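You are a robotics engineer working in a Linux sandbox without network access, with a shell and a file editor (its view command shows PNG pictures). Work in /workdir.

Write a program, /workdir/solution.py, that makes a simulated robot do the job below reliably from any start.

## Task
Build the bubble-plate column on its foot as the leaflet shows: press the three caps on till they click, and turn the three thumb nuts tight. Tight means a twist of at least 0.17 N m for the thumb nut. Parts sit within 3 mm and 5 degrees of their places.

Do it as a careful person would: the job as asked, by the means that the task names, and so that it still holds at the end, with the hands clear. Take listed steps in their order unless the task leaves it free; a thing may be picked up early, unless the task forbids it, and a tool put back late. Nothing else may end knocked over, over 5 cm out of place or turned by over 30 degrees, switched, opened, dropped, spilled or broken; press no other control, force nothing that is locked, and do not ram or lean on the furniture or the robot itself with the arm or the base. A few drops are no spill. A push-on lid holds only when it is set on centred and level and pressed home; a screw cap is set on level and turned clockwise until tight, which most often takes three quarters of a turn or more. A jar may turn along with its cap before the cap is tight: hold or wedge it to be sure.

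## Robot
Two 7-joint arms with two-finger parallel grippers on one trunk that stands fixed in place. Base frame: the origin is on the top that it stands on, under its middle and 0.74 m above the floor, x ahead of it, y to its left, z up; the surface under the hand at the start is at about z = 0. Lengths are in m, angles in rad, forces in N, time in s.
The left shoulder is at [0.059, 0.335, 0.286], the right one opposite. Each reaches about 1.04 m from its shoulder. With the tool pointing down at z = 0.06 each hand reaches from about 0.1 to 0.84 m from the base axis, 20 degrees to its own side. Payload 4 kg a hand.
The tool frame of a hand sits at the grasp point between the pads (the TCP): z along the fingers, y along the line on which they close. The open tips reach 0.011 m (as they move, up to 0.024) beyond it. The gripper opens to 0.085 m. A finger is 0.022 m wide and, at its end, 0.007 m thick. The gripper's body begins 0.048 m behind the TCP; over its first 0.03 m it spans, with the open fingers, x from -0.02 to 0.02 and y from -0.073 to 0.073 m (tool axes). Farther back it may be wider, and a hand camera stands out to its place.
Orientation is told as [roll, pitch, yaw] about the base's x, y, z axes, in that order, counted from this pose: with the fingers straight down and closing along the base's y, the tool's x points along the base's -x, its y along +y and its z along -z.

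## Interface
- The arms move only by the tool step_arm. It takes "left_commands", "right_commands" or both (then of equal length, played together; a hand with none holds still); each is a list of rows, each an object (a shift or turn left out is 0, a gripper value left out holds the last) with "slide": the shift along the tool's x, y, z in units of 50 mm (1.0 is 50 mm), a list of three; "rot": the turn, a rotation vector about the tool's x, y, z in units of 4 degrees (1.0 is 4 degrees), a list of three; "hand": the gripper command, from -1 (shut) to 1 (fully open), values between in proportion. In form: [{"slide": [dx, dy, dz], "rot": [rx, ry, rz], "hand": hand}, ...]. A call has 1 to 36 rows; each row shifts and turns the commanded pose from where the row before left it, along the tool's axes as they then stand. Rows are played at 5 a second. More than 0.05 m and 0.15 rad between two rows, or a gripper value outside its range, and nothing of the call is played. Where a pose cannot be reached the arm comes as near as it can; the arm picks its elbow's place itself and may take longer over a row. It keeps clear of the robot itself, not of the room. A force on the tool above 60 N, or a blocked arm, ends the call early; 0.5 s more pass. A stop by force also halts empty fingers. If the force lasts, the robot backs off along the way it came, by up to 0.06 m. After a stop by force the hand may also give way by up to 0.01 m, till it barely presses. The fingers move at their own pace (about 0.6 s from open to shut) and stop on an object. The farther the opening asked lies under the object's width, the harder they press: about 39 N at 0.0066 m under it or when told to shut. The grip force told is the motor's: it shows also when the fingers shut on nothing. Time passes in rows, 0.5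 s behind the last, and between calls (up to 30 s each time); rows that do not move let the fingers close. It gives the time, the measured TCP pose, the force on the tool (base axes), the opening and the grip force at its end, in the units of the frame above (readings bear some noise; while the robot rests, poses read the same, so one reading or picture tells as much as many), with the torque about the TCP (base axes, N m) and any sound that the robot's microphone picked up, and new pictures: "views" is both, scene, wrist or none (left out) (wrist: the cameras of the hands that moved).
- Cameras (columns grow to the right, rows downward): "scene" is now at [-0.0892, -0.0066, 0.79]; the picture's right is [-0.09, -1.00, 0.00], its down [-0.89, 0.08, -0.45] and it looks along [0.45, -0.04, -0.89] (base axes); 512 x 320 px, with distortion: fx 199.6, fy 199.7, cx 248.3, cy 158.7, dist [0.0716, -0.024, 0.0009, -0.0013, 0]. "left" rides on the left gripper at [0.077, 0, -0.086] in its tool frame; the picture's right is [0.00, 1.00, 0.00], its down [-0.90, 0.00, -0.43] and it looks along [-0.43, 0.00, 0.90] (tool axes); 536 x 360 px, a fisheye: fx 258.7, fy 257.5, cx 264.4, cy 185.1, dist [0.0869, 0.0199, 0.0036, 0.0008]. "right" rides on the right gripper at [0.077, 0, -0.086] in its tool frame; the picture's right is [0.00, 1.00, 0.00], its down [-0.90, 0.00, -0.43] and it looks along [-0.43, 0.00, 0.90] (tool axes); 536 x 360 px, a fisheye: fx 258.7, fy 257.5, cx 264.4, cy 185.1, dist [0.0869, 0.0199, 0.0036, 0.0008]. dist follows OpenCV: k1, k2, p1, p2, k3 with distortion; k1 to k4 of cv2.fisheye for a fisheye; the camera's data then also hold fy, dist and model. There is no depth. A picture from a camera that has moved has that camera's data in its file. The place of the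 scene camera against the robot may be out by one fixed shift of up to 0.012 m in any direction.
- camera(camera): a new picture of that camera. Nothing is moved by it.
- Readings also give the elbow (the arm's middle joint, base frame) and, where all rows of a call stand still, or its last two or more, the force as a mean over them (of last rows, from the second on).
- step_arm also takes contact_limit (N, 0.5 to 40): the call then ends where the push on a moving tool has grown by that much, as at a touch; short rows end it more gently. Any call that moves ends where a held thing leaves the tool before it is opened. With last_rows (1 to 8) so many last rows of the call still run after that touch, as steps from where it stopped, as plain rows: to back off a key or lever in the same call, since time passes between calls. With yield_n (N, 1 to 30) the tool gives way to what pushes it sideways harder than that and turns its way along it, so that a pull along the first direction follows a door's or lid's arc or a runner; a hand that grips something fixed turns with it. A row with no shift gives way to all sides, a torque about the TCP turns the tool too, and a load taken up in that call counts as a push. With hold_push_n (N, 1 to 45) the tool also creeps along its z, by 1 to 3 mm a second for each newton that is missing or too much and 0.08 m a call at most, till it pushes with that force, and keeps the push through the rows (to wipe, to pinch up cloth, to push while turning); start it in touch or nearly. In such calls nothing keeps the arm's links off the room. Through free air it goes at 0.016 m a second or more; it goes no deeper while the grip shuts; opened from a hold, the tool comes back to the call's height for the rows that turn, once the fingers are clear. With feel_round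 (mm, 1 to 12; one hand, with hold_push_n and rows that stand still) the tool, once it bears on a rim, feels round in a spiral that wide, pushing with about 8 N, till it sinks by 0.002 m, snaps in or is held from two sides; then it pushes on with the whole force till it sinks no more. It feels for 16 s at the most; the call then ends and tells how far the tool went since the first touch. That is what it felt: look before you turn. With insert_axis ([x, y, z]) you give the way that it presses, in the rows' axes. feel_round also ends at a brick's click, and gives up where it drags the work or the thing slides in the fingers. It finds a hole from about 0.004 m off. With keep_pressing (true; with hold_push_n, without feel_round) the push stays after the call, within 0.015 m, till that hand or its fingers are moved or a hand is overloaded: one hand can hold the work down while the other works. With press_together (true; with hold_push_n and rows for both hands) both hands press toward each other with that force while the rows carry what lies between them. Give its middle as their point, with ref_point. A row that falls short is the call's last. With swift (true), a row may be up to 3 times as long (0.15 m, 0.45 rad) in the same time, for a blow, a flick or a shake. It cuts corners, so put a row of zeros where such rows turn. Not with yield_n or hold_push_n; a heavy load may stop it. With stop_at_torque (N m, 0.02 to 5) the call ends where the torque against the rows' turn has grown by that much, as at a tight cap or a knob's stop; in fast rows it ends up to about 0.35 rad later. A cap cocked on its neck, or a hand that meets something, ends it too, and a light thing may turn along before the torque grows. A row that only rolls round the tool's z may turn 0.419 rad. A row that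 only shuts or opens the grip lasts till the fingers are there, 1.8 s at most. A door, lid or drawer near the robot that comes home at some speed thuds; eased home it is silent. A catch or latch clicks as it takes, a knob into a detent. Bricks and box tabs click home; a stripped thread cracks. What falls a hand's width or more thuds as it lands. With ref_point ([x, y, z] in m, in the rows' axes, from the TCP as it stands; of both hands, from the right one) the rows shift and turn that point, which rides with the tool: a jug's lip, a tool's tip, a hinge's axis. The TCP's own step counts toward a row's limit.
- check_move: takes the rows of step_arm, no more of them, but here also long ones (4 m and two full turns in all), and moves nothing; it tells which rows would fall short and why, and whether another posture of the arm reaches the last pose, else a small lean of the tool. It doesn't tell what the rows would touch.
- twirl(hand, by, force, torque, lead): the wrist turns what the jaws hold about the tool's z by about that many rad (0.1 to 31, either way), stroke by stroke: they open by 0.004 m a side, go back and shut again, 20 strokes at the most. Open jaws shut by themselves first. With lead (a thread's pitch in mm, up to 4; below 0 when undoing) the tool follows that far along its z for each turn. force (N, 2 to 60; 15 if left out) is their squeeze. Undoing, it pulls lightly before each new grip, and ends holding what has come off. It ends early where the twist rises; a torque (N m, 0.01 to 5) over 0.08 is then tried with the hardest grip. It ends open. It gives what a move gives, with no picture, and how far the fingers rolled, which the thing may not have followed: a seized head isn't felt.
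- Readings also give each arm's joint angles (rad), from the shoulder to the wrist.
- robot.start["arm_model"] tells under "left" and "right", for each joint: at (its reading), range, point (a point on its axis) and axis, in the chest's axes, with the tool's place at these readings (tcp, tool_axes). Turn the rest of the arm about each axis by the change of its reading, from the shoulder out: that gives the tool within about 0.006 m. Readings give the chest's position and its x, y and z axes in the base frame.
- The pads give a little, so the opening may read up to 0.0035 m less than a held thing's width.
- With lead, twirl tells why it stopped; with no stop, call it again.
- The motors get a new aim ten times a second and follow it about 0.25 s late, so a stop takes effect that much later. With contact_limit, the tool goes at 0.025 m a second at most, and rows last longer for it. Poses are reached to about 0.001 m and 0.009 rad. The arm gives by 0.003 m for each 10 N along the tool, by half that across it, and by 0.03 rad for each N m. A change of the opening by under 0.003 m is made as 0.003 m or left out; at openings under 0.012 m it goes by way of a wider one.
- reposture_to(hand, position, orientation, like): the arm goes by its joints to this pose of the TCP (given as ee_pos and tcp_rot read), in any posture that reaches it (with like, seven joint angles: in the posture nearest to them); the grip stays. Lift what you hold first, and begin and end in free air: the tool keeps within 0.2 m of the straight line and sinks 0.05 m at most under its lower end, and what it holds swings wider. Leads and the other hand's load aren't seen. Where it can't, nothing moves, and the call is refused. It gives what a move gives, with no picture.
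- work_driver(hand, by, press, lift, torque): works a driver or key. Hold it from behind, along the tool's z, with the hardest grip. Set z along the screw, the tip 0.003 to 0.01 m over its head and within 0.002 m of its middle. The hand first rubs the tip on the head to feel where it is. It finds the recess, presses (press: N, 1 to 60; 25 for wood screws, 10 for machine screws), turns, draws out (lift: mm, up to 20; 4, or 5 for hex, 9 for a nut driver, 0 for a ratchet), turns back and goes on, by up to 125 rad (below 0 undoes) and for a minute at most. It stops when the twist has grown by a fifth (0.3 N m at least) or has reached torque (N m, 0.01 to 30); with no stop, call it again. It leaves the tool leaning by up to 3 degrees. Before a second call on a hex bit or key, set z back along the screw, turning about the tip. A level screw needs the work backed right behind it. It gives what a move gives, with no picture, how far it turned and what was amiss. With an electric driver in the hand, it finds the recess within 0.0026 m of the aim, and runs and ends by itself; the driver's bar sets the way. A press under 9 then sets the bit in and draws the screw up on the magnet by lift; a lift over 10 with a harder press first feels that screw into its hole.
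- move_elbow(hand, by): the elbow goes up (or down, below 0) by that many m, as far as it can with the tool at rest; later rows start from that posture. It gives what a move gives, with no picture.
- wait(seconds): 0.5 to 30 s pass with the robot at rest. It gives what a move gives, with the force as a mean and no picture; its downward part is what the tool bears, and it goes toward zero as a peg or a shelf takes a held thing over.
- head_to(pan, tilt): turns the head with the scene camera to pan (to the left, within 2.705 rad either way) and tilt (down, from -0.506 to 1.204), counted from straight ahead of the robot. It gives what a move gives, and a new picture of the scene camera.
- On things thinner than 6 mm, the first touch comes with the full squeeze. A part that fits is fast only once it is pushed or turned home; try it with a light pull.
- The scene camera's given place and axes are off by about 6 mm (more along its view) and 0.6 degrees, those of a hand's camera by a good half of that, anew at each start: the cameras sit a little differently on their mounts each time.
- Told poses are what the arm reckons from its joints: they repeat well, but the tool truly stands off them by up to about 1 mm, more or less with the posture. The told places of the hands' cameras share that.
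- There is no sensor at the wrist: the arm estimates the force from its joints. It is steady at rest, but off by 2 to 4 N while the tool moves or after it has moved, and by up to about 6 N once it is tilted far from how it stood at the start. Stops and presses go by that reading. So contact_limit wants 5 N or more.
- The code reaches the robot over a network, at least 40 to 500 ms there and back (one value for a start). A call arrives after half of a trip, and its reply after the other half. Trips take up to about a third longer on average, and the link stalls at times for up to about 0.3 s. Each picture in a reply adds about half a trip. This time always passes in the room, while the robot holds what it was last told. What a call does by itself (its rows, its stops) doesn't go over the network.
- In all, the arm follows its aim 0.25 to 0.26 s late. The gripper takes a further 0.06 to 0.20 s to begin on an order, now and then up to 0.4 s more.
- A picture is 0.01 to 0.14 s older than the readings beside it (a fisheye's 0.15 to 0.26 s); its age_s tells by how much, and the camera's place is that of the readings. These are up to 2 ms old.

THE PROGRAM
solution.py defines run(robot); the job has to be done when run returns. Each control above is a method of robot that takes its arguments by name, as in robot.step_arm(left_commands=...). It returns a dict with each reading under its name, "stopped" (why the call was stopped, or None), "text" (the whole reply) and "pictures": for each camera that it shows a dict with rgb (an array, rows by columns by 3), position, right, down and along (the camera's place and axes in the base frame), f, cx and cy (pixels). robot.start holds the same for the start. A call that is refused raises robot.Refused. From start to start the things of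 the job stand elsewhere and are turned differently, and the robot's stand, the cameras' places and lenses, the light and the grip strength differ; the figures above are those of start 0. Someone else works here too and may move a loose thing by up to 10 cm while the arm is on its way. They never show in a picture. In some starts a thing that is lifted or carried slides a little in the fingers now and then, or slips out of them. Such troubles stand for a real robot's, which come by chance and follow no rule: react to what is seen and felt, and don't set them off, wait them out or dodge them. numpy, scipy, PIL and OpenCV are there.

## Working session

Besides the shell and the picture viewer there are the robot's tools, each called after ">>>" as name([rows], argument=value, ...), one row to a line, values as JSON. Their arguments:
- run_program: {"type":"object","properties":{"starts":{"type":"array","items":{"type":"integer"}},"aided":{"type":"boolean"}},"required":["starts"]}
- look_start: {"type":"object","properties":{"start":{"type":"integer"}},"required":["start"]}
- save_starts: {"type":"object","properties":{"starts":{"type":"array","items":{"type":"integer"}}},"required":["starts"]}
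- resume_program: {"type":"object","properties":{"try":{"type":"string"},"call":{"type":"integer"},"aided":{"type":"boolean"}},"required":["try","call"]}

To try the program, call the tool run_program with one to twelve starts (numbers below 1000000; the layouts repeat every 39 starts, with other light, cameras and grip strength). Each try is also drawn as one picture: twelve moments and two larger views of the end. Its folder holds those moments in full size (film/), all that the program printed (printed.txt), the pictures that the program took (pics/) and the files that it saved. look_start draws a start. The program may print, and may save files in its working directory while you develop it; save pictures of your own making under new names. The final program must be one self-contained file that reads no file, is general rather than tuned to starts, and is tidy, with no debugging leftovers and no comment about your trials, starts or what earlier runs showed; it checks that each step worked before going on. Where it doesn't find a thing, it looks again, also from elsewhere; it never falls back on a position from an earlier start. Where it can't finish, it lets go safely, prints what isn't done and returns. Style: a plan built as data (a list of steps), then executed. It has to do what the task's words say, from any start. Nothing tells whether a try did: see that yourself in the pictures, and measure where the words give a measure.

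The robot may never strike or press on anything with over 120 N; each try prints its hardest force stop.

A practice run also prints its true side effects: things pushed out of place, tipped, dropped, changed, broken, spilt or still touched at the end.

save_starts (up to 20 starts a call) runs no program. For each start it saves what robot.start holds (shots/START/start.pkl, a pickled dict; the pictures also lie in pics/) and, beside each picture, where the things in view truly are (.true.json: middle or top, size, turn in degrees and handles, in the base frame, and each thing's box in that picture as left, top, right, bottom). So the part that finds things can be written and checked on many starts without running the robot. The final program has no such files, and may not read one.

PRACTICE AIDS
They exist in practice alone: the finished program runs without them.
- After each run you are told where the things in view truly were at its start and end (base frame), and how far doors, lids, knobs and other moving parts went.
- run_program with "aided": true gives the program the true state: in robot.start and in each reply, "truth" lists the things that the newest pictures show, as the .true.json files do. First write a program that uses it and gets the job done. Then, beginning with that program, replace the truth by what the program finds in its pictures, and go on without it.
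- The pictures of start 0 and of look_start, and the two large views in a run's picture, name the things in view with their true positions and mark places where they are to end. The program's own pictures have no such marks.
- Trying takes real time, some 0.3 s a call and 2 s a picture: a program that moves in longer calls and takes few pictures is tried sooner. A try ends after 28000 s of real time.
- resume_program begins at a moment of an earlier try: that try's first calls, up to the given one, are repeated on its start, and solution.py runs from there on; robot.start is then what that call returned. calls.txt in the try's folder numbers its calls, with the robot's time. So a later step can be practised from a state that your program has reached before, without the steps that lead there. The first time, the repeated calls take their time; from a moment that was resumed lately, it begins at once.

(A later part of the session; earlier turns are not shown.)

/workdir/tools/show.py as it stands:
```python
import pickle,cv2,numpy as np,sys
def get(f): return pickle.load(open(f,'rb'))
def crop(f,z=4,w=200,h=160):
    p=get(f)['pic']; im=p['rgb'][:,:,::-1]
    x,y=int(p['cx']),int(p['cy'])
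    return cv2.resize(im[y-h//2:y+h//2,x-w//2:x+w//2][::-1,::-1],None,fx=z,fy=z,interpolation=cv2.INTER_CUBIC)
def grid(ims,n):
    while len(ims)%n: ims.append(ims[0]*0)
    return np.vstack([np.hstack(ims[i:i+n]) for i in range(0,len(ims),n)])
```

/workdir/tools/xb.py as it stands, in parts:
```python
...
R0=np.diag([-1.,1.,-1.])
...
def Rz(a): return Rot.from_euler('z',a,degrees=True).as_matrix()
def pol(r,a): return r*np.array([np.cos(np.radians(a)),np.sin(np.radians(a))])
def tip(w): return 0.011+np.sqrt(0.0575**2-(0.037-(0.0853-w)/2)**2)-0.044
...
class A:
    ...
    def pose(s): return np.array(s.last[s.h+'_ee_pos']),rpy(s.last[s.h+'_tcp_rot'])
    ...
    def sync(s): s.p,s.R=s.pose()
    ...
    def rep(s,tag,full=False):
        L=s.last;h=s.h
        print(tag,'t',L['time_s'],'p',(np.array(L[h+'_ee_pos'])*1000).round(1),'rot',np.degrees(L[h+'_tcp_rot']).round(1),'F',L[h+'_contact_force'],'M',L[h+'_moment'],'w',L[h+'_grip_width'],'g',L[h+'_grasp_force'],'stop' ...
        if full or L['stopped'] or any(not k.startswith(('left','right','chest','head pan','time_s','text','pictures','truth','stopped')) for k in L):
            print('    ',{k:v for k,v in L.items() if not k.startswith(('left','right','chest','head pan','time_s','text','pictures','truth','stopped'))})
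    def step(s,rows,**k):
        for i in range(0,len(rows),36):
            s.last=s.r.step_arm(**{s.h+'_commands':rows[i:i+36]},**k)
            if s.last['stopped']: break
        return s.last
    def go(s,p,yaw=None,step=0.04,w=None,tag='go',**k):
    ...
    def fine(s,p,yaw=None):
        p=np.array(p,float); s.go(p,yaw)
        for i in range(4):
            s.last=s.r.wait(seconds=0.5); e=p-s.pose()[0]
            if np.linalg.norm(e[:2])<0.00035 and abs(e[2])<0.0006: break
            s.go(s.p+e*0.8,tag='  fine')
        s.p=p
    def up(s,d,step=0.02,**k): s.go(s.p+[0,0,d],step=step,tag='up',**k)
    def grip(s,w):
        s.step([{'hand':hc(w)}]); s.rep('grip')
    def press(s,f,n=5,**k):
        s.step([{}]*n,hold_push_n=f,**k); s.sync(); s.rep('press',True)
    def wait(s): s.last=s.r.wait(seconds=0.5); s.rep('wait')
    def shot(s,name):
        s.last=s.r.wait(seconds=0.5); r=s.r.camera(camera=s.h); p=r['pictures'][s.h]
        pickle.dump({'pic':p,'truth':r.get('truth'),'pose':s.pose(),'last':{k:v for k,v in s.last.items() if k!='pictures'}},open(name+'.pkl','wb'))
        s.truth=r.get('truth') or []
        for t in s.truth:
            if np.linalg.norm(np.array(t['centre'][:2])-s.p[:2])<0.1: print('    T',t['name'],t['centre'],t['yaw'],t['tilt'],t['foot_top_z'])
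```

```bash
cd /workdir; cut -c1-260 runs/012_start25/printed.txt | grep -v "T bubble plate\|T overflow" | head -36; tail -2 runs/012_start25/calls.txt
```

```text
go t 106.0 p [486.5  -2.  220.4] rot [  -0.3   -0.2 -160.3] F [-2.4, -1.1, -0.7] M [0.22, -0.15, -0.11] w 0.0405 g 0.0 stop None
go t 107.3 p [486.2  -1.7  70. ] rot [  -0.2   -0.1 -160.1] F [1.3, -1.9, 0.3] M [0.28, 0.15, -0.02] w 0.0405 g 0.0 stop None
  fine t 109.2 p [486.7  -0.9  70.4] rot [  -0.2    0.  -160.1] F [1.1, -1.8, -0.3] M [0.32, 0.11, -0.08] w 0.0405 g 0.0 stop None
  fine t 111.0 p [486.8  -1.1  69.2] rot [  -0.2    0.  -160.1] F [1.2, -1.4, -0.3] M [0.25, 0.12, -0.08] w 0.0405 g 0.0 stop None
  fine t 112.8 p [485.3  -1.8  70.6] rot [  -0.2    0.  -160.1] F [2.1, -1.2, -0.1] M [0.2, 0.28, -0.07] w 0.0405 g 0.1 stop None
  fine t 114.6 p [487.1  -1.1  70.3] rot [  -0.2    0.  -160.1] F [-0.2, 0.1, -1.1] M [0.08, -0.02, -0.02] w 0.0405 g 0.0 stop None
    T bubble cap [0.49, 0.0, 0.011] -110.0 0 [0.0, 0.022]
go t 117.7 p [486.3  -1.8  34.1] rot [  -0.2   -0.1 -160.1] F [-0.5, 0.4, 1.7] M [-0.05, -0.11, -0.15] w 0.0405 g 0.0 stop None
     {}
grip t 118.7 p [486.4  -1.8  34.2] rot [  -0.2   -0.1 -160.1] F [-0.6, 0.4, 2.1] M [-0.04, -0.14, -0.16] w 0.0196 g 41.9 stop None
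up t 120.8 p [485.5  -1.5 194.5] rot [  -0.2   -0.1 -160.1] F [-0.2, 0.8, -2.6] M [-0.17, 0.06, -0.13] w 0.0196 g 42.1 stop None
    T bubble cap [0.49, 0.0, 0.171] -110.0 0 [0.16, 0.182]
go t 124.9 p [315.9   1.1 200.7] rot [  0.2   0.1 151.9] F [0.2, -0.8, -0.5] M [0.2, 0.12, -0.18] w 0.0196 g 41.8 stop None
go t 128.9 p [316.1   1.7 115.4] rot [ -0.1   0.  152. ] F [0.6, -0.3, 2.1] M [0.09, 0.06, -0.17] w 0.0196 g 41.7 stop None
     {}
go t 129.7 p [315.9   1.2 104.9] rot [ -0.1  -0.1 152. ] F [0.5, -0.9, 0.9] M [0.17, 0.12, -0.14] w 0.0196 g 41.8 stop None
  fine t 131.5 p [315.7   1.3 104.1] rot [ -0.2   0.  152. ] F [0.1, -1.3, 1.4] M [0.29, 0.0, -0.1] w 0.0196 g 41.6 stop None
    T bubble cap [0.32, -0.001, 0.081] -158.0 0 [0.07, 0.092]
up t 135.0 p [315.9   1.8 101.3] rot [ -0.2   0.  152. ] F [-0.9, -1.5, 0.5] M [0.25, -0.11, -0.06] w 0.0196 g 42.0 stop None
wait t 136.1 p [315.9   1.8 101.5] rot [ -0.2   0.  152. ] F [-1.0, -1.5, 0.6] M [0.26, -0.15, -0.07] w 0.0196 g 41.4 stop None
up t 137.4 p [315.6   2.2  98.7] rot [ -0.2  -0.1 152. ] F [-1.0, -0.4, 1.7] M [0.25, 0.06, -0.04] w 0.0196 g 42.2 stop None
wait t 138.5 p [315.6   2.1  98.7] rot [ -0.2  -0.1 152. ] F [-1.3, -0.3, 1.5] M [0.29, 0.06, -0.04] w 0.0196 g 41.6 stop None
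up t 139.9 p [316.2   1.9  95.6] rot [ -0.1  -0.1 152. ] F [-1.1, -0.5, 0.1] M [0.28, 0.03, -0.11] w 0.0196 g 41.8 stop None
wait t 140.9 p [316.2   1.9  95.6] rot [ -0.2  -0.1 152. ] F [-1.1, -0.9, -0.4] M [0.27, 0.02, -0.11] w 0.0196 g 41.5 stop None
up t 142.3 p [316.1   2.1  91.8] rot [ -0.2  -0.1 152. ] F [-0.5, -1.0, 0.7] M [0.37, -0.01, -0.09] w 0.0196 g 41.5 stop None
wait t 143.3 p [316.1   2.1  92. ] rot [ -0.2   0.  152. ] F [-0.2, -0.8, 0.6] M [0.34, -0.01, -0.09] w 0.0196 g 41.8 stop None
up t 144.7 p [316.    2.2  88.3] rot [ -0.2   0.  152. ] F [-0.5, -1.6, 1.6] M [0.48, -0.06, -0.1] w 0.0196 g 41.3 stop None
wait t 145.7 p [316.    2.2  88.5] rot [ -0.2   0.  152. ] F [-0.2, -1.7, 1.8] M [0.49, -0.03, -0.11] w 0.0196 g 42.0 stop None
up t 147.1 p [316.1   2.   86. ] rot [ -0.2   0.  152. ] F [-0.5, -1.7, 2.1] M [0.49, -0.19, -0.12] w 0.0196 g 41.6 stop None
wait t 148.2 p [316.1   2.   86.1] rot [ -0.2   0.  152. ] F [-0.5, -1.6, 2.3] M [0.48, -0.19, -0.12] w 0.0196 g 41.8 stop None
up t 149.5 p [316.1   2.1  85.9] rot [ -0.2   0.  151.9] F [-1.4, -3.0, 8.5] M [0.43, -0.18, -0.13] w 0.0196 g 41.8 stop None
wait t 150.6 p [316.    2.1  85.9] rot [ -0.2   0.  151.9] F [-1.6, -3.1, 8.5] M [0.45, -0.19, -0.13] w 0.0196 g 42.0 stop None
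    T bubble cap [0.32, 0.0, 0.063] -158.0 0 [0.052, 0.074]
press t 153.3 p [316.1   2.1  83. ] rot [ -0.3   0.1 151.8] F [-4.4, -6.1, 22.0] M [0.35, -0.15, -0.17] w 0.0196 g 41.5 stop None
     {'heard': 'snap'}
    T bubble cap [0.32, 0.0, 0.062] -158.0 0 [0.051, 0.073]
108 160.3 s wait
109 160.3 s camera
```

```bash
cd /workdir; cat > /tmp/body.py <<'E'
def cap(R,c,yawpick,ang,name,side=1,off=0):
    F=np.array([0.340,0]); w=0.02; dep=0.010
    yaw=ang+62-90+ (180 if side<0 else 0)
    n=pol(1,ang+62+90)   # toward the pipe side
    sh=-0.004*n
    shp=Rz(yawpick-yaw)[:2,:2]@sh
    R.go([*(c+shp),0.22],yawpick,w=0.04)
    R.go([*(c+shp),0.07]); R.shot(name+'0')
    R.go([*(c+shp),dep+tip(w)],step=0.01,contact_limit=8)
    R.grip(0); R.up(0.16); R.shot(name+'1')
    t=F+pol(0.0205+off,ang)+sh
    R.go([*t,0.2],yaw)
    R.go([*t,0.0665+0.004+dep+tip(w)],step=0.01,contact_limit=8); R.shot(name+'2')
    R.up(-0.022,step=0.002,contact_limit=6)
    R.shot(name+'3')
    if R.pose()[0][2]>0.089: R.press(10,feel_round=4); R.shot(name+'3b')
    R.press(25); R.shot(name+'4')
    R.grip(0.026); R.up(0.12,step=0.01); R.shot(name+'5')
def run(robot):
    R=A(robot,'right')
    cap(R,np.array([0.175,0.098]),250,300,'a',off=0.0015)
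    cap(R,np.array([0.27,0.334]),250,60,'b',-1,off=0.003)
E
cat tools/xb.py /tmp/body.py > solution.py
```

```text
(no output)
```

>>> resume_program(try="runs/012_start25", call=108, aided=true)

```text
start 25: the program ran to its end; ended at 242 s after 49 calls; force stops 0; side effects: none; picture: runs/013_start25/film.png
truly, at the start (base frame, m): bubble plate middle [0.359, 0.15, 0.027], turned -73.0 degrees; overflow pipe middle [0.244, 0.279, 0.024], turned 130.0 degrees; sight glass middle [0.169, -0.031, 0.035], turned -169.0 degrees; red gasket middle [0.226, -0.218, 0.005], turned -104.0 degrees; brass flange middle [0.384, -0.187, 0.018], turned 74.0 degrees; bubble cap middle [0.27, 0.334, 0.011], turned -28.0 degrees; bubble cap middle [0.175, 0.098, 0.011], turned -64.0 degrees; bubble cap middle [0.49, 0.0, 0.011], turned -110.0 degrees; thumb nut middle [0.241, -0.428, 0.008], turned -14.0 degrees; thumb nut middle [0.372, -0.3, 0.008], turned -169.0 degrees; thumb nut middle [0.401, -0.402, 0.008], turned -123.0 degrees; leaflet middle [0.663, 0.0, 0.133], turned -90.0 degrees; plate rest middle [0.359, 0.15, 0.009], turned -88.0 degrees; peg block middle [0.38, 0.32, 0.015], turned -90.0 degrees
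truly, at the end (base frame, m): bubble plate middle [0.34, 0.0, 0.057], turned -90.0 degrees; overflow pipe middle [0.34, 0.001, 0.057], turned -176.0 degrees; sight glass middle [0.169, -0.031, 0.035], turned -169.0 degrees; red gasket middle [0.226, -0.218, 0.005], turned -104.0 degrees; brass flange middle [0.384, -0.187, 0.018], turned 74.0 degrees; bubble cap middle [0.35, 0.018, 0.063], turned -62.0 degrees; bubble cap middle [0.35, -0.017, 0.062], turned -41.0 degrees; bubble cap middle [0.32, 0.0, 0.062], turned -158.0 degrees; thumb nut middle [0.241, -0.428, 0.008], turned -14.0 degrees; thumb nut middle [0.372, -0.3, 0.008], turned -169.0 degrees; thumb nut middle [0.401, -0.402, 0.008], turned -123.0 degrees; plate rest middle [0.359, 0.15, 0.009], turned -88.0 degrees; leaflet middle [0.663, 0.0, 0.133], turned -90.0 degrees; peg block middle [0.38, 0.32, 0.015], turned -90.0 degrees
7]
    T overflow pipe [0.34, 0.0, 0.057] -176.0 0 [0.033, 0.081]
    T bubble cap [0.358, 0.018, 0.08] -65.0 0 [0.068, 0.091]
    T bubble cap [0.35, -0.018, 0.062] -41.0 0 [0.051, 0.073]
    T bubble cap [0.319, 0.0, 0.062] -158.0 0 [0.051, 0.073]
up t 216.7 p [358.   17.4  90.9] rot [   0.    -0.5 -147.6] F [0.6, -0.9, 3.0] M [0.17, -0.04, 0.02] w 0.0192 g 41.9 stop stopped in row 4 (right hand): the force on the tool changed by as much as was asked; the commanded pose now lies on the row's line, as far along as the tool got
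     {}
    T bubble plate [0.34, 0.0, 0.057] -90.0 0 [0.048, 0.067]
    T overflow pipe [0.34, 0.0, 0.057] -176.0 0 [0.033, 0.081]
    T bubble cap [0.358, 0.018, 0.078] -65.0 0 [0.066, 0.089]
    T bubble cap [0.35, -0.018, 0.062] -41.0 0 [0.051, 0.073]
    T bubble cap [0.319, 0.0, 0.062] -158.0 0 [0.051, 0.073]
press t 231.6 p [351.   18.5  79.7] rot [  -0.3   -0.1 -147.7] F [-0.6, -2.1, 3.2] M [0.21, 0.0, -0.06] w 0.0192 g 41.9 stop stopped in row 5 (right hand): it sank and bears again, or is held from two sides; the commanded pose is now the measured one
     {'the right tool went since the first touch': [-0.007, 0.0006, -0.0109]}
    T bubble plate [0.34, 0.0, 0.057] -90.0 0 [0.048, 0.067]
    T overflow pipe [0.34, 0.001, 0.057] -176.0 0 [0.033, 0.081]
    T bubble cap [0.351, 0.018, 0.067] -63.0 2 [0.055, 0.078]
    T bubble cap [0.35, -0.017, 0.062] -42.0 0 [0.051, 0.073]
    T bubble cap [0.32, 0.0, 0.062] -158.0 0 [0.051, 0.073]
press t 234.3 p [351.   18.3  79.3] rot [  -0.8    0.2 -147.7] F [-3.6, -7.2, 24.7] M [0.28, 0.14, 0.0] w 0.0192 g 41.8 stop None
     {}
    T bubble plate [0.34, 0.0, 0.057] -90.0 0 [0.048, 0.067]
    T overflow pipe [0.34, 0.001, 0.057] -176.0 0 [0.033, 0.081]
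    T bubble cap [0.351, 0.018, 0.066] -63.0 2 [0.055, 0.078]
    T bubble cap [0.35, -0.017, 0.062] -42.0 0 [0.051, 0.073]
    T bubble cap [0.32, 0.0, 0.062] -158.0 0 [0.051, 0.073]
grip t 237.4 p [350.7  18.3  79.5] rot [  -0.8    0.1 -147.5] F [0.6, -0.2, 2.0] M [0.03, 0.01, -0.07] w 0.026 g 0.0 stop None
up t 240.5 p [350.9  19.3 188.7] rot [   0.2   -0.2 -147.5] F [-0.9, 0.4, -0.9] M [0.1, -0.06, -0.04] w 0.026 g 0.0 stop None
    T bubble plate [0.34, 0.0, 0.057] -90.0 0 [0.048, 0.067]
    T overflow pipe [0.34, 0.001, 0.057] -176.0 0 [0.033, 0.081]
    T bubble cap [0.35, 0.018, 0.063] -62.0 0 [0.052, 0.074]
    T bubble cap [0.35, -0.017, 0.062] -41.0 0 [0.051, 0.073]
    T bubble cap [0.32, 0.0, 0.062] -158.0 0 [0.051, 0.073]
```

```bash
cd /workdir; cut -c1-260 runs/013_start25/printed.txt | grep -v "T bubble plate\|T overflow\|{}" | head -26; tail -2 runs/013_start25/calls.txt
```

```text
go t 163.8 p [173.   95.  220.8] rot [  -0.1    0.  -109.8] F [0.8, -3.2, -0.9] M [0.59, 0.09, -0.04] w 0.0405 g 0.1 stop None
go t 165.2 p [172.6  94.4  70.3] rot [  -0.2   -0.1 -110. ] F [-0.9, -0.9, 1.5] M [0.3, -0.23, -0.02] w 0.0405 g 0.1 stop None
    T bubble cap [0.175, 0.098, 0.011] -64.0 0 [0.0, 0.022]
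go t 168.5 p [172.3  94.7  35.4] rot [  -0.2    0.  -110. ] F [0.2, -1.5, 2.4] M [0.28, 0.04, -0.1] w 0.0405 g 0.0 stop None
grip t 169.7 p [172.4  94.7  35.5] rot [  -0.2    0.  -110. ] F [0.4, -1.7, 2.2] M [0.3, 0.09, -0.12] w 0.0196 g 41.8 stop None
up t 172.0 p [173.5  94.5 195.6] rot [  -0.2    0.  -110. ] F [0.2, -0.7, -1.5] M [0.17, -0.08, -0.13] w 0.0196 g 40.9 stop None
    T bubble cap [0.175, 0.098, 0.171] -63.0 1 [0.16, 0.182]
go t 176.1 p [351.  -22.9 200.9] rot [  0.    0.2 -88. ] F [-0.9, 0.7, -0.6] M [0.0, -0.16, -0.01] w 0.0196 g 41.7 stop None
go t 180.4 p [350.5 -22.5 105.1] rot [  0.    0.1 -88. ] F [-0.8, -0.8, 1.7] M [0.16, -0.09, 0.02] w 0.0196 g 41.6 stop None
    T bubble cap [0.35, -0.018, 0.081] -41.0 1 [0.07, 0.092]
    T bubble cap [0.32, 0.0, 0.062] -158.0 0 [0.051, 0.073]
up t 184.3 p [350.8 -21.9  86.9] rot [  0.1   0.2 -88. ] F [0.4, -1.5, 6.9] M [0.17, 0.03, -0.04] w 0.0196 g 42.2 stop None
    T bubble cap [0.351, -0.017, 0.063] -41.0 1 [0.051, 0.074]
    T bubble cap [0.32, 0.0, 0.062] -158.0 0 [0.051, 0.073]
press t 187.0 p [350.7 -21.6  82.6] rot [  0.2   0.5 -87.9] F [-2.7, -3.0, 21.7] M [0.16, 0.21, -0.07] w 0.0196 g 41.8 stop None
     {'heard': 'snap'}
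    T bubble cap [0.35, -0.018, 0.062] -41.0 0 [0.051, 0.073]
    T bubble cap [0.32, 0.0, 0.062] -158.0 0 [0.051, 0.073]
grip t 190.0 p [350.6 -21.2  82.6] rot [  0.2   0.5 -88. ] F [0.0, -0.1, 0.6] M [0.07, 0.05, -0.1] w 0.0264 g 0.0 stop None
up t 193.0 p [351.1 -21.8 192.8] rot [ -0.5  -0.3 -88. ] F [0.5, -0.9, -1.3] M [0.13, 0.08, -0.01] w 0.0264 g 0.1 stop None
    T bubble cap [0.35, -0.018, 0.062] -41.0 0 [0.051, 0.073]
    T bubble cap [0.319, 0.0, 0.062] -158.0 0 [0.051, 0.073]
go t 197.5 p [272.4 333.3 207.6] rot [  -0.3   -0.2 -109.5] F [1.5, -2.5, -0.4] M [0.54, 0.11, -0.2] w 0.0405 g 0.1 stop None
go t 199.3 p [271.2 332.   57.3] rot [  -0.4   -0.4 -109.5] F [0.8, -1.1, -1.7] M [0.28, -0.03, -0.09] w 0.0405 g 0.0 stop None
    T bubble cap [0.27, 0.334, 0.011] -28.0 0 [0.0, 0.022]
go t 202.5 p [271.6 332.5  23. ] rot [  -0.4   -0.4 -109.5] F [0.1, -0.6, 2.2] M [-0.02, -0.06, -0.06] w 0.0405 g 0.3 stop None
156 241.5 s wait
157 241.6 s camera
```

```bash
cd /workdir; python - <<'E'
s=open('tools/xb.py').read()
s=s.replace("""    def up(s,d""","""    def free(s): s.last=s.r.wait(seconds=0.5); s.sync()
    def up(s,d""")
open('tools/xb.py','w').write(s)
E
cat > /tmp/body.py <<'E'
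def run(robot):
    R=A(robot,'right'); F=np.array([0.340,0])
    t=F+pol(0.0225,60)
    R.go([*t,0.19],w=0); R.go([*t,0.074+0.005+tip(0)],step=0.01,contact_limit=8); R.up(-0.01,step=0.002,contact_limit=6); R.press(25); R.shot('a0'); R.up(0.13,step=0.01); R.free()
    c=np.array([0.169,-0.031]); w=0.075
    R.go([*c,0.22],240,w=0.085); R.go([*c,0.11]); R.shot('g0')
    R.go([*c,0.05+tip(w)],step=0.01,contact_limit=8); R.grip(0); R.up(0.16); R.shot('g1')
    R.go([*F,0.22],240); R.go([*F,0.058+0.05+tip(w)],step=0.01,contact_limit=8); R.shot('g2')
    R.up(-0.012,step=0.002,contact_limit=6); R.shot('g3')
    R.grip(0.085); R.up(0.12); R.free(); R.shot('g4')
    c=np.array([0.226,-0.218]); w=0.01; yaw=210
    g=c+pol(0.035,yaw+90)
    R.go([*c,0.22],yaw,w=0.03); R.shot('k00')
E
cat tools/xb.py /tmp/body.py > solution.py
```

```text
(no output)
```

>>> resume_program(try="runs/013_start25", call=156, aided=true)

```text
start 25: the program ran to its end; ended at 286 s after 32 calls; force stops 0; side effects: none; picture: runs/014_start25/film.png
truly, at the start (base frame, m): bubble plate middle [0.359, 0.15, 0.027], turned -73.0 degrees; overflow pipe middle [0.244, 0.279, 0.024], turned 130.0 degrees; sight glass middle [0.169, -0.031, 0.035], turned -169.0 degrees; red gasket middle [0.226, -0.218, 0.005], turned -104.0 degrees; brass flange middle [0.384, -0.187, 0.018], turned 74.0 degrees; bubble cap middle [0.27, 0.334, 0.011], turned -28.0 degrees; bubble cap middle [0.175, 0.098, 0.011], turned -64.0 degrees; bubble cap middle [0.49, 0.0, 0.011], turned -110.0 degrees; thumb nut middle [0.241, -0.428, 0.008], turned -14.0 degrees; thumb nut middle [0.372, -0.3, 0.008], turned -169.0 degrees; thumb nut middle [0.401, -0.402, 0.008], turned -123.0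 degrees; leaflet middle [0.663, 0.0, 0.133], turned -90.0 degrees; plate rest middle [0.359, 0.15, 0.009], turned -88.0 degrees; peg block middle [0.38, 0.32, 0.015], turned -90.0 degrees
truly, at the end (base frame, m): bubble plate middle [0.34, 0.0, 0.057], turned -90.0 degrees; overflow pipe middle [0.34, 0.001, 0.057], turned -176.0 degrees; sight glass middle [0.34, 0.001, 0.086], turned -169.0 degrees; red gasket middle [0.226, -0.218, 0.005], turned -104.0 degrees; brass flange middle [0.384, -0.187, 0.018], turned 74.0 degrees; bubble cap middle [0.35, 0.018, 0.062], turned -62.0 degrees; bubble cap middle [0.35, -0.017, 0.062], turned -41.0 degrees; bubble cap middle [0.32, 0.0, 0.062], turned -158.0 degrees; thumb nut middle [0.241, -0.428, 0.008], turned -14.0 degrees; thumb nut middle [0.372, -0.3, 0.008], turned -169.0 degrees; thumb nut middle [0.401, -0.402, 0.008], turned -123.0 degrees; peg block middle [0.38, 0.32, 0.015], turned -90.0 degrees; plate rest middle [0.359, 0.15, 0.009], turned -88.0 degrees
 1.4] M [0.08, -0.04, -0.11] w 0.0847 g 0.1 stop None
     {}
grip t 263.5 p [169.6 -30.6  64.4] rot [   0.2    0.1 -120.1] F [0.5, 0.0, 0.8] M [0.07, 0.09, -0.07] w 0.0756 g 41.4 stop None
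up t 265.6 p [169.1 -30.1 224.8] rot [   0.1    0.1 -120.1] F [-0.4, -1.8, -2.1] M [0.39, -0.1, -0.25] w 0.0756 g 41.3 stop None
    T sight glass [0.169, -0.03, 0.195] -169.0 0 [0.16, 0.23]
go t 268.6 p [340.7   0.2 219.8] rot [   0.    -0.1 -120.3] F [-1.6, -0.5, -1.5] M [0.02, -0.26, -0.18] w 0.0756 g 41.1 stop None
go t 273.0 p [340.3   0.4 123.4] rot [   0.1    0.  -120.3] F [-0.8, -1.1, 0.6] M [0.25, -0.18, -0.16] w 0.0756 g 41.4 stop None
     {}
    T bubble plate [0.34, 0.0, 0.057] -90.0 0 [0.048, 0.067]
    T overflow pipe [0.34, 0.001, 0.057] -176.0 0 [0.033, 0.081]
    T sight glass [0.34, 0.0, 0.094] -169.0 0 [0.059, 0.13]
    T bubble cap [0.35, 0.018, 0.062] -62.0 0 [0.051, 0.073]
    T bubble cap [0.35, -0.017, 0.062] -41.0 0 [0.051, 0.073]
    T bubble cap [0.32, 0.0, 0.062] -158.0 0 [0.051, 0.073]
up t 276.1 p [340.7   1.  114.9] rot [   0.2    0.  -120.3] F [-0.2, -1.9, 1.9] M [0.48, -0.18, -0.11] w 0.0756 g 40.9 stop stopped in row 6 (right hand): the force on the tool changed by as much as was asked; the commanded pose now lies on the row's line, as far along as the tool got
     {}
    T bubble plate [0.34, 0.0, 0.057] -90.0 0 [0.048, 0.067]
    T overflow pipe [0.34, 0.001, 0.057] -176.0 0 [0.033, 0.081]
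    T sight glass [0.34, 0.001, 0.086] -169.0 0 [0.051, 0.121]
    T bubble cap [0.35, 0.018, 0.062] -62.0 0 [0.051, 0.073]
    T bubble cap [0.35, -0.017, 0.062] -41.0 0 [0.051, 0.073]
    T bubble cap [0.32, 0.0, 0.062] -158.0 0 [0.051, 0.073]
grip t 278.2 p [340.8   1.  114.8] rot [   0.2    0.1 -120.3] F [0.3, -2.0, 1.8] M [0.52, -0.12, -0.1] w 0.0851 g 0.2 stop None
up t 280.1 p [340.1   0.3 235.2] rot [   0.2    0.1 -120.3] F [0.3, -0.7, -1.4] M [0.21, 0.03, -0.24] w 0.0851 g 0.0 stop None
    T bubble plate [0.34, 0.0, 0.057] -90.0 0 [0.048, 0.067]
    T overflow pipe [0.34, 0.001, 0.057] -176.0 0 [0.033, 0.081]
    T sight glass [0.34, 0.001, 0.086] -169.0 0 [0.051, 0.121]
    T bubble cap [0.35, 0.018, 0.062] -62.0 0 [0.051, 0.073]
    T bubble cap [0.35, -0.017, 0.062] -41.0 0 [0.051, 0.073]
    T bubble cap [0.32, 0.0, 0.062] -158.0 0 [0.051, 0.073]
go t 284.4 p [ 226.6 -218.   219.3] rot [  -0.1    0.1 -149.9] F [0.3, 0.7, 0.6] M [-0.17, 0.06, -0.18] w 0.0304 g 0.0 stop None
    T red gasket [0.226, -0.218, 0.005] -104.0 0 [0.0, 0.01]
```

```bash
cd /workdir; cut -c1-260 runs/014_start25/printed.txt | grep -v "T bubble plate\|T overflow\|{}" | head -22; tail -2 runs/014_start25/calls.txt
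```

```text
go t 242.8 p [350.9  19.4 189.3] rot [   0.2   -0.3 -147.5] F [-2.0, -0.4, -0.6] M [0.19, -0.21, 0.06] w 0.0 g 32.1 stop None
go t 246.7 p [351.5  19.2 103.3] rot [   0.3   -0.3 -147.5] F [0.1, -0.9, 2.1] M [0.13, 0.02, -0.2] w 0.0 g 31.8 stop None
up t 248.5 p [351.7  19.7  98. ] rot [   0.3   -0.3 -147.5] F [0.3, -1.0, 1.8] M [0.18, 0.08, -0.15] w 0.0 g 31.8 stop stopped in row 5 (right hand): the force on the tool changed by as much as was asked; the commanded pose now lies on the row's line, as far a
press t 250.1 p [351.9  19.7  96.4] rot [   0.1   -0.1 -147.5] F [-4.2, -4.7, 24.8] M [0.06, 0.04, -0.17] w 0.0 g 31.9 stop None
     {'heard': 'snap'}
    T bubble cap [0.35, 0.018, 0.062] -62.0 0 [0.051, 0.073]
    T bubble cap [0.35, -0.017, 0.062] -41.0 0 [0.051, 0.073]
    T bubble cap [0.32, 0.0, 0.062] -158.0 0 [0.051, 0.073]
up t 254.4 p [351.3  19.  214.5] rot [   0.1    0.  -147.5] F [0.4, -1.1, -0.5] M [0.17, -0.05, -0.08] w 0.0 g 32.0 stop None
go t 257.2 p [168.4 -30.6 219.8] rot [   0.3    0.2 -120. ] F [-0.3, -1.9, 0.6] M [0.39, 0.03, -0.19] w 0.0847 g 0.0 stop None
go t 258.3 p [169.3 -29.9 109.3] rot [   0.2    0.1 -120.1] F [-0.5, -1.7, 1.9] M [0.3, -0.28, -0.14] w 0.0847 g 0.1 stop None
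    T sight glass [0.169, -0.031, 0.035] -169.0 0 [0.0, 0.07]
go t 261.8 p [169.7 -30.5  64.3] rot [   0.2    0.1 -120.1] F [-0.3, -0.3, 1.4] M [0.08, -0.04, -0.11] w 0.0847 g 0.1 stop None
grip t 263.5 p [169.6 -30.6  64.4] rot [   0.2    0.1 -120.1] F [0.5, 0.0, 0.8] M [0.07, 0.09, -0.07] w 0.0756 g 41.4 stop None
up t 265.6 p [169.1 -30.1 224.8] rot [   0.1    0.1 -120.1] F [-0.4, -1.8, -2.1] M [0.39, -0.1, -0.25] w 0.0756 g 41.3 stop None
    T sight glass [0.169, -0.03, 0.195] -169.0 0 [0.16, 0.23]
go t 268.6 p [340.7   0.2 219.8] rot [   0.    -0.1 -120.3] F [-1.6, -0.5, -1.5] M [0.02, -0.26, -0.18] w 0.0756 g 41.1 stop None
go t 273.0 p [340.3   0.4 123.4] rot [   0.1    0.  -120.3] F [-0.8, -1.1, 0.6] M [0.25, -0.18, -0.16] w 0.0756 g 41.4 stop None
    T sight glass [0.34, 0.0, 0.094] -169.0 0 [0.059, 0.13]
    T bubble cap [0.35, 0.018, 0.062] -62.0 0 [0.051, 0.073]
    T bubble cap [0.35, -0.017, 0.062] -41.0 0 [0.051, 0.073]
    T bubble cap [0.32, 0.0, 0.062] -158.0 0 [0.051, 0.073]
187 285.4 s wait
188 285.5 s camera
```

```bash
cd /workdir; cat >> tools/xb.py <<'E'
CAMP=np.array([0.077,0,-0.086])
CAMR=np.array([[0,1,0],[-0.9025,0,-0.4307],[-0.4307,0,0.9025]]).T
def unit(v): v=np.array(v,float); return v/np.linalg.norm(v)
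def goR(s,p,R):
    rv=Rot.from_matrix(s.R.T@R).as_rotvec(); n=max(1,int(np.ceil(max(np.linalg.norm(p-s.p)/0.04,np.linalg.norm(rv)/0.13)))); out=[]
    for i in range(n):
        Ri=s.R@Rot.from_rotvec(rv*i/n).as_matrix()
        out.append({'slide':(Ri.T@(p-s.p)/n/0.05).tolist(),'rot':(rv/n/np.radians(4)).tolist()})
    s.step(out); s.p,s.R=np.array(p,float),R; s.rep('goR')
def look(s,eye,target,up_hint=(0,0,1)):
    z=unit(np.array(target)-eye); y=unit(np.array(up_hint)-z*(z@np.array(up_hint))); x=np.cross(y,z)
    R=np.array([x,y,z]).T@CAMR.T
    goR(s,np.array(eye)-R@CAMP,R)
E
cat > /tmp/body.py <<'E'
def run(robot):
    R=A(robot,'right'); L=A(robot,'left'); F=np.array([0.340,0])
    R.go([0.35,-0.6,0.3],180)
    c=np.array([0.226,-0.218]); w=0.01; yaw=90
    g=c+pol(0.035,yaw+90)
    L.go([0.3,0,0.25],yaw)
    L.go([*g,0.25],yaw,w=0.03); L.go([*g,0.07]); L.shot('k0')
    L.go([*g,0.0015+tip(w)],step=0.01,contact_limit=8); L.grip(0); L.shot('k1'); L.up(0.2); L.shot('k2')
    g=F+pol(0.035,yaw+90)
    L.go([*g,0.4],yaw); L.shot('k3')
    R.go([0.35,-0.3,0.25],270); look(R,np.array([0.34,-0.2,0.27]),[0.34,0,0.38]); R.shot('k4')
    goR(R,np.array([0.35,-0.3,0.25]),Rz(270)@R0); R.go([0.35,-0.6,0.3],180)
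    L.go([*g,0.19]); L.go([*g,0.125+tip(w)],step=0.01,contact_limit=8); L.shot('k5')
    L.up(-0.016,step=0.002,contact_limit=6); L.shot('k6')
    L.grip(0.02); L.shot('k7'); L.up(0.1); L.free(); L.shot('k8')
E
cat tools/xb.py /tmp/body.py > solution.py
```

```text
(no output)
```

>>> resume_program(try="runs/014_start25", call=187, aided=true)

```text
start 25: the program ran to its end; ended at 345 s after 36 calls; force stops 0; side effects: none; picture: runs/015_start25/film.png
truly, at the start (base frame, m): bubble plate middle [0.359, 0.15, 0.027], turned -73.0 degrees; overflow pipe middle [0.244, 0.279, 0.024], turned 130.0 degrees; sight glass middle [0.169, -0.031, 0.035], turned -169.0 degrees; red gasket middle [0.226, -0.218, 0.005], turned -104.0 degrees; brass flange middle [0.384, -0.187, 0.018], turned 74.0 degrees; bubble cap middle [0.27, 0.334, 0.011], turned -28.0 degrees; bubble cap middle [0.175, 0.098, 0.011], turned -64.0 degrees; bubble cap middle [0.49, 0.0, 0.011], turned -110.0 degrees; thumb nut middle [0.241, -0.428, 0.008], turned -14.0 degrees; thumb nut middle [0.372, -0.3, 0.008], turned -169.0 degrees; thumb nut middle [0.401, -0.402, 0.008], turned -123.0 degrees; leaflet middle [0.663, 0.0, 0.133], turned -90.0 degrees; plate rest middle [0.359, 0.15, 0.009], turned -88.0 degrees; peg block middle [0.38, 0.32, 0.015], turned -90.0 degrees
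truly, at the end (base frame, m): bubble plate middle [0.34, 0.0, 0.057], turned -90.0 degrees; overflow pipe middle [0.34, 0.001, 0.057], turned -176.0 degrees; sight glass middle [0.34, 0.0, 0.086], turned -169.0 degrees; red gasket middle [0.339, 0.0, 0.119], turned -104.0 degrees; brass flange middle [0.384, -0.187, 0.018], turned 74.0 degrees; bubble cap middle [0.35, 0.018, 0.062], turned -62.0 degrees; bubble cap middle [0.35, -0.017, 0.062], turned -41.0 degrees; bubble cap middle [0.32, 0.0, 0.062], turned -158.0 degrees; thumb nut middle [0.241, -0.428, 0.008], turned -14.0 degrees; thumb nut middle [0.372, -0.3, 0.008], turned -169.0 degrees; thumb nut middle [0.401, -0.402, 0.008], turned -123.0 degrees; plate rest middle [0.359, 0.15, 0.009], turned -88.0 degrees; leaflet middle [0.663, 0.0, 0.133], turned -90.0 degrees; peg block middle [0.38, 0.32, 0.015], turned -90.0 degrees
e
go t 332.1 p [304.5   0.4 190.8] rot [-0.2 -0.1 89.6] F [0.4, -0.9, 2.3] M [0.27, 0.18, 0.07] w 0.0112 g 41.8 stop None
go t 334.2 p [304.6   0.6 149.9] rot [-0.2 -0.1 89.7] F [-0.5, -2.7, 1.9] M [0.45, -0.09, 0.29] w 0.0112 g 41.7 stop None
     {}
    T bubble plate [0.34, 0.0, 0.057] -90.0 0 [0.048, 0.067]
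    T overflow pipe [0.34, 0.001, 0.057] -176.0 0 [0.033, 0.081]
    T sight glass [0.34, 0.001, 0.086] -169.0 0 [0.051, 0.121]
    T red gasket [0.339, 0.0, 0.13] -104.0 1 [0.124, 0.136]
    T bubble cap [0.35, 0.018, 0.062] -62.0 0 [0.051, 0.073]
    T bubble cap [0.35, -0.017, 0.062] -41.0 0 [0.051, 0.073]
    T bubble cap [0.32, 0.0, 0.062] -158.0 0 [0.051, 0.073]
up t 337.6 p [304.9   0.1 140.3] rot [-0.2 -0.1 89.6] F [1.7, -2.1, 1.2] M [0.27, 0.3, 0.13] w 0.0112 g 41.7 stop stopped in row 8 (left hand): the force on the tool changed by as much as was asked; the commanded pose now lies on the row's line, as far along as the tool got
     {}
    T bubble plate [0.34, 0.0, 0.057] -90.0 0 [0.048, 0.067]
    T overflow pipe [0.34, 0.001, 0.057] -176.0 0 [0.033, 0.081]
    T sight glass [0.34, 0.0, 0.086] -169.0 0 [0.051, 0.121]
    T red gasket [0.339, 0.0, 0.119] -104.0 1 [0.113, 0.125]
    T bubble cap [0.35, 0.018, 0.062] -62.0 0 [0.051, 0.073]
    T bubble cap [0.35, -0.017, 0.062] -41.0 0 [0.051, 0.073]
    T bubble cap [0.32, 0.0, 0.062] -158.0 0 [0.051, 0.073]
grip t 339.7 p [304.6   0.5 140.3] rot [-0.2 -0.1 90.1] F [1.2, -1.5, 0.2] M [0.23, 0.29, 0.09] w 0.0199 g 0.0 stop None
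    T bubble plate [0.34, 0.0, 0.057] -90.0 0 [0.048, 0.067]
    T overflow pipe [0.34, 0.001, 0.057] -176.0 0 [0.033, 0.081]
    T sight glass [0.34, 0.0, 0.086] -169.0 0 [0.051, 0.121]
    T red gasket [0.339, 0.0, 0.119] -104.0 0 [0.114, 0.124]
    T bubble cap [0.35, 0.018, 0.062] -62.0 0 [0.051, 0.073]
    T bubble cap [0.35, -0.017, 0.062] -41.0 0 [0.051, 0.073]
    T bubble cap [0.32, 0.0, 0.062] -158.0 0 [0.051, 0.073]
up t 342.4 p [304.7   1.5 239.6] rot [ 0.   0.3 90.2] F [-0.3, -1.3, 0.9] M [0.17, 0.11, 0.1] w 0.0199 g 0.0 stop None
    T bubble plate [0.34, 0.0, 0.057] -90.0 0 [0.048, 0.067]
    T overflow pipe [0.34, 0.001, 0.057] -176.0 0 [0.033, 0.081]
    T sight glass [0.34, 0.0, 0.086] -169.0 0 [0.051, 0.121]
    T red gasket [0.339, 0.0, 0.119] -104.0 0 [0.114, 0.124]
    T bubble cap [0.35, 0.018, 0.062] -62.0 0 [0.051, 0.073]
    T bubble cap [0.35, -0.017, 0.062] -41.0 0 [0.051, 0.073]
    T bubble cap [0.32, 0.0, 0.062] -158.0 0 [0.051, 0.073]
```

```bash
cd /workdir; cut -c1-200 runs/015_start25/printed.txt | grep -v "T bubble\|T overflow\|{}" | head -42; tail -2 runs/015_start25/calls.txt; cat > /tmp/a.py <<'E'
import sys; sys.path.insert(0,'/workdir/tools')
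from show import *
R='/workdir/runs/015_start25/'
ims=[crop(R+f+'.pkl',2,268,280) for f in ['k1','k2','k4','k5','k7','k8']]
cv2.imwrite('/workdir/v/a.png',grid(ims,3))
E
python /tmp/a.py
```

```text
go t 289.7 p [ 349.6 -601.5  299.8] rot [ -0.2   0.  179.8] F [1.1, 0.7, 0.3] M [-0.18, 0.16, -0.24] w 0.0304 g 0.0 stop None
go t 294.2 p [299.8   1.6 250.1] rot [ 0.  -0.2 89.9] F [0.1, -1.3, 2.3] M [0.23, 0.08, 0.07] w 0.054 g 0.1 stop None
go t 296.2 p [ 190.7 -217.2  250.3] rot [-0.3  0.  89.9] F [0.9, -0.6, 0.9] M [0.19, 0.32, 0.04] w 0.03 g 0.0 stop None
go t 297.8 p [ 190.3 -216.5   70.7] rot [-0.2  0.1 89.8] F [-0.5, -1.3, 0.5] M [0.24, 0.05, 0.23] w 0.0304 g 0.1 stop None
    T red gasket [0.226, -0.218, 0.005] -104.0 0 [0.0, 0.01]
go t 302.0 p [ 190.7 -217.9   26.6] rot [-0.2  0.2 89.8] F [0.9, -0.3, -1.2] M [0.11, 0.05, 0.18] w 0.03 g 0.1 stop None
grip t 303.1 p [ 190.6 -217.9   26.4] rot [-0.2  0.2 89.8] F [0.8, -0.4, -0.9] M [0.11, 0.06, 0.15] w 0.0112 g 41.6 stop None
    T red gasket [0.225, -0.218, 0.006] -104.0 2 [-0.001, 0.012]
up t 307.0 p [ 190.8 -217.4  226.8] rot [-0.2  0.2 89.8] F [-0.4, -0.8, 1.3] M [0.24, 0.03, 0.05] w 0.0112 g 41.8 stop None
    T red gasket [0.225, -0.218, 0.206] -104.0 1 [0.199, 0.212]
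go t 310.4 p [304.3   0.7 401.2] rot [-0.2 -0.2 89.7] F [-0.9, -0.5, 0.9] M [0.06, -0.26, 0.14] w 0.0112 g 41.5 stop None
    T sight glass [0.34, 0.001, 0.086] -169.0 0 [0.051, 0.121]
    T red gasket [0.339, 0.0, 0.38] -104.0 2 [0.374, 0.387]
go t 314.9 p [ 350.3 -300.4  250.4] rot [ -0.3   0.1 -89.9] F [-0.4, -1.7, 0.3] M [0.34, 0.0, -0.1] w 0.0304 g 0.0 stop None
goR t 320.4 p [ 340.7 -119.2  352.7] rot [-179.9  -86.6  -90.1] F [-2.3, -1.5, -0.4] M [0.34, 0.48, -0.63] w 0.0304 g 0.1 stop None
    T brass flange [0.384, -0.187, 0.018] 74.0 0 [0.0, 0.036]
goR t 327.1 p [ 350.4 -300.5  251.1] rot [  0.   -0.1 -90.1] F [1.0, -0.5, 0.1] M [0.08, -0.03, 0.12] w 0.0304 g 0.0 stop None
go t 330.3 p [ 349.1 -600.7  299.9] rot [ -0.1  -0.1 179.8] F [0.9, -0.1, -1.1] M [0.17, 0.0, -0.12] w 0.0304 g 0.0 stop None
go t 332.1 p [304.5   0.4 190.8] rot [-0.2 -0.1 89.6] F [0.4, -0.9, 2.3] M [0.27, 0.18, 0.07] w 0.0112 g 41.8 stop None
go t 334.2 p [304.6   0.6 149.9] rot [-0.2 -0.1 89.7] F [-0.5, -2.7, 1.9] M [0.45, -0.09, 0.29] w 0.0112 g 41.7 stop None
    T sight glass [0.34, 0.001, 0.086] -169.0 0 [0.051, 0.121]
    T red gasket [0.339, 0.0, 0.13] -104.0 1 [0.124, 0.136]
up t 337.6 p [304.9   0.1 140.3] rot [-0.2 -0.1 89.6] F [1.7, -2.1, 1.2] M [0.27, 0.3, 0.13] w 0.0112 g 41.7 stop stopped in row 8 (left hand): the force on the tool changed by as much as was asked; t
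    T sight glass [0.34, 0.0, 0.086] -169.0 0 [0.051, 0.121]
    T red gasket [0.339, 0.0, 0.119] -104.0 1 [0.113, 0.125]
grip t 339.7 p [304.6   0.5 140.3] rot [-0.2 -0.1 90.1] F [1.2, -1.5, 0.2] M [0.23, 0.29, 0.09] w 0.0199 g 0.0 stop None
    T sight glass [0.34, 0.0, 0.086] -169.0 0 [0.051, 0.121]
    T red gasket [0.339, 0.0, 0.119] -104.0 0 [0.114, 0.124]
up t 342.4 p [304.7   1.5 239.6] rot [ 0.   0.3 90.2] F [-0.3, -1.3, 0.9] M [0.17, 0.11, 0.1] w 0.0199 g 0.0 stop None
    T sight glass [0.34, 0.0, 0.086] -169.0 0 [0.051, 0.121]
    T red gasket [0.339, 0.0, 0.119] -104.0 0 [0.114, 0.124]
222 344.5 s wait
223 344.6 s camera
```

View /workdir/v/a.png

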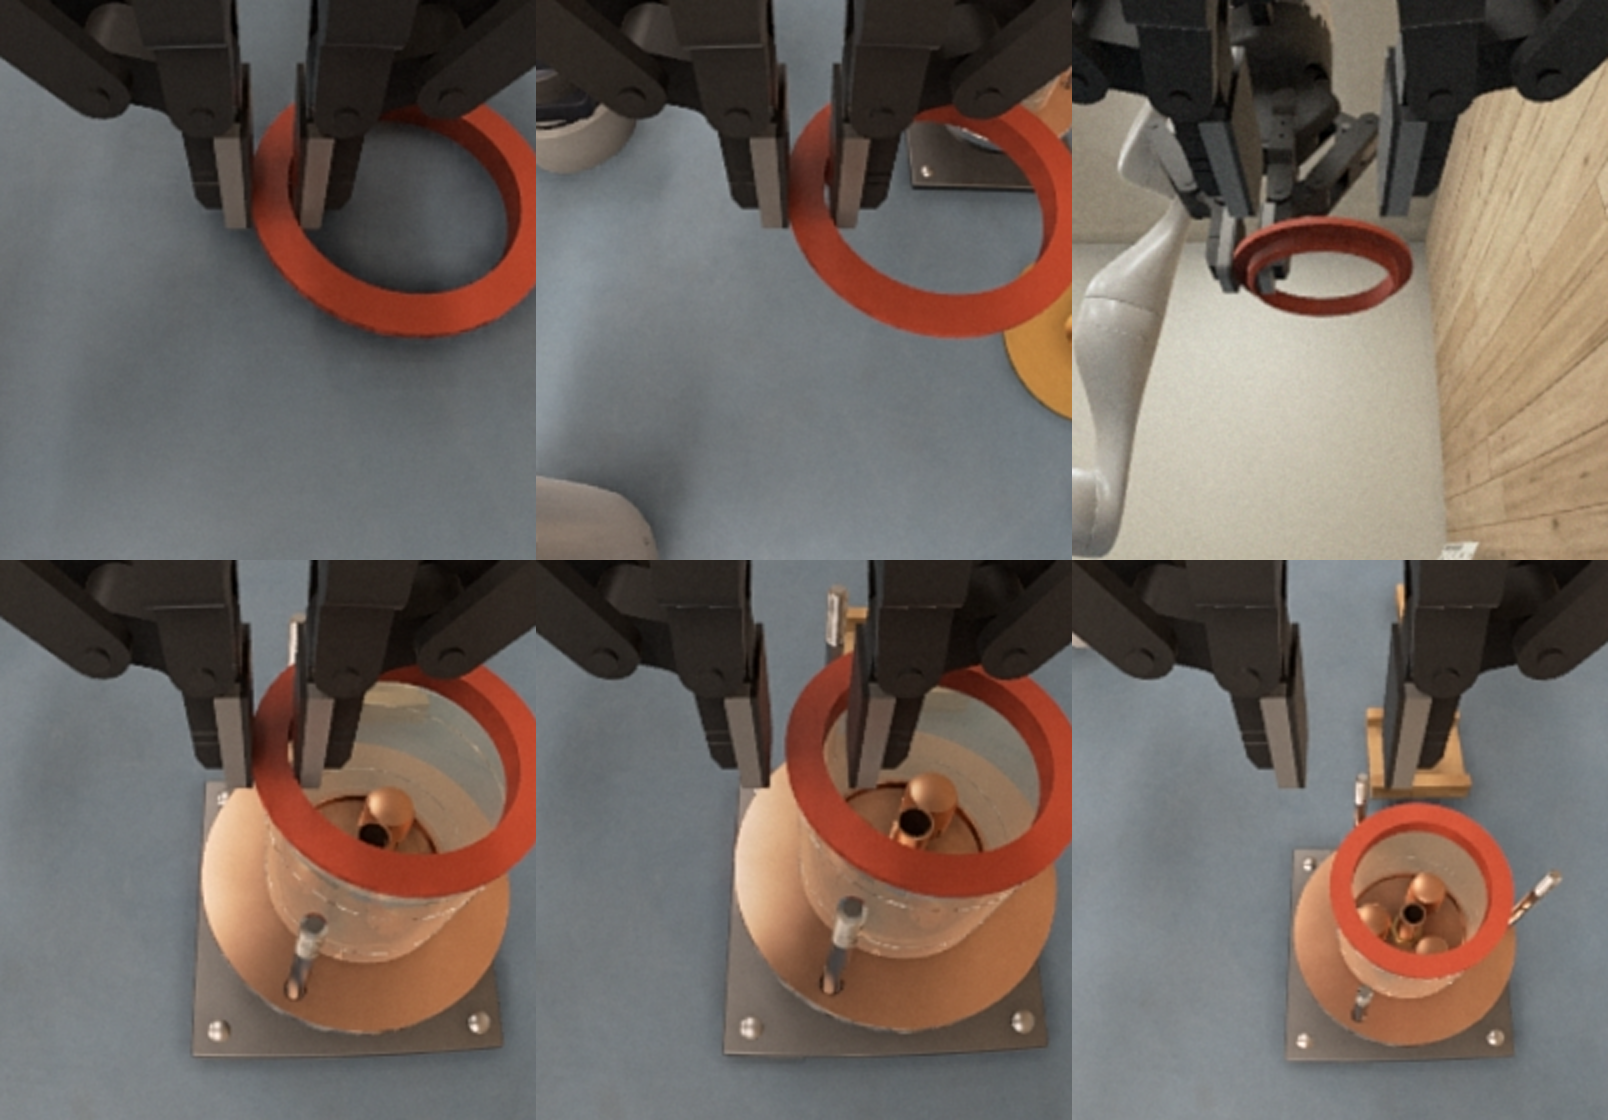

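```bash
cd /workdir; cat > /tmp/body.py <<'E'
def run(robot):
    R=A(robot,'right'); L=A(robot,'left'); F=np.array([0.340,0])
    L.go([0.35,0.6,0.3],180)
    c=np.array([0.384,-0.187]); w=0.035; yaw=224
    R.go([*c,0.25],yaw,w=0.06); R.go([*c,0.09]); R.shot('k0')
    R.go([*c,0.014+tip(w)],step=0.01,contact_limit=8); R.grip(0); R.up(0.2); R.shot('k1')
    R.go([*F,0.22],180); R.fine([*F,0.140+0.014+tip(w)]); R.shot('k2')
    R.up(-0.02,step=0.002,contact_limit=6); R.shot('k3')
    if R.pose()[0][2]>0.13+0.014+tip(w): R.press(10,feel_round=4); R.shot('k4')
    R.grip(0.05); R.up(0.08); R.free(); R.shot('k5')
    c=np.array([0.372,-0.3]); w=0.024; yaw=180
    R.go([*c,0.22],yaw,w=0.045); R.fine([*c,0.07]); R.shot('n0')
    R.go([*c,0.004+tip(w)],step=0.01,contact_limit=8); R.grip(0); R.up(0.2); R.shot('n1')
    t=F+pol(0.054,240); yaw=240
    R.go([*t,0.22],yaw); R.fine([*t,0.139+0.004+tip(w)]); R.shot('n2')
    R.up(-0.012,step=0.001,contact_limit=5); R.shot('n3')
E
cat tools/xb.py /tmp/body.py > solution.py
```

```text
(no output)
```

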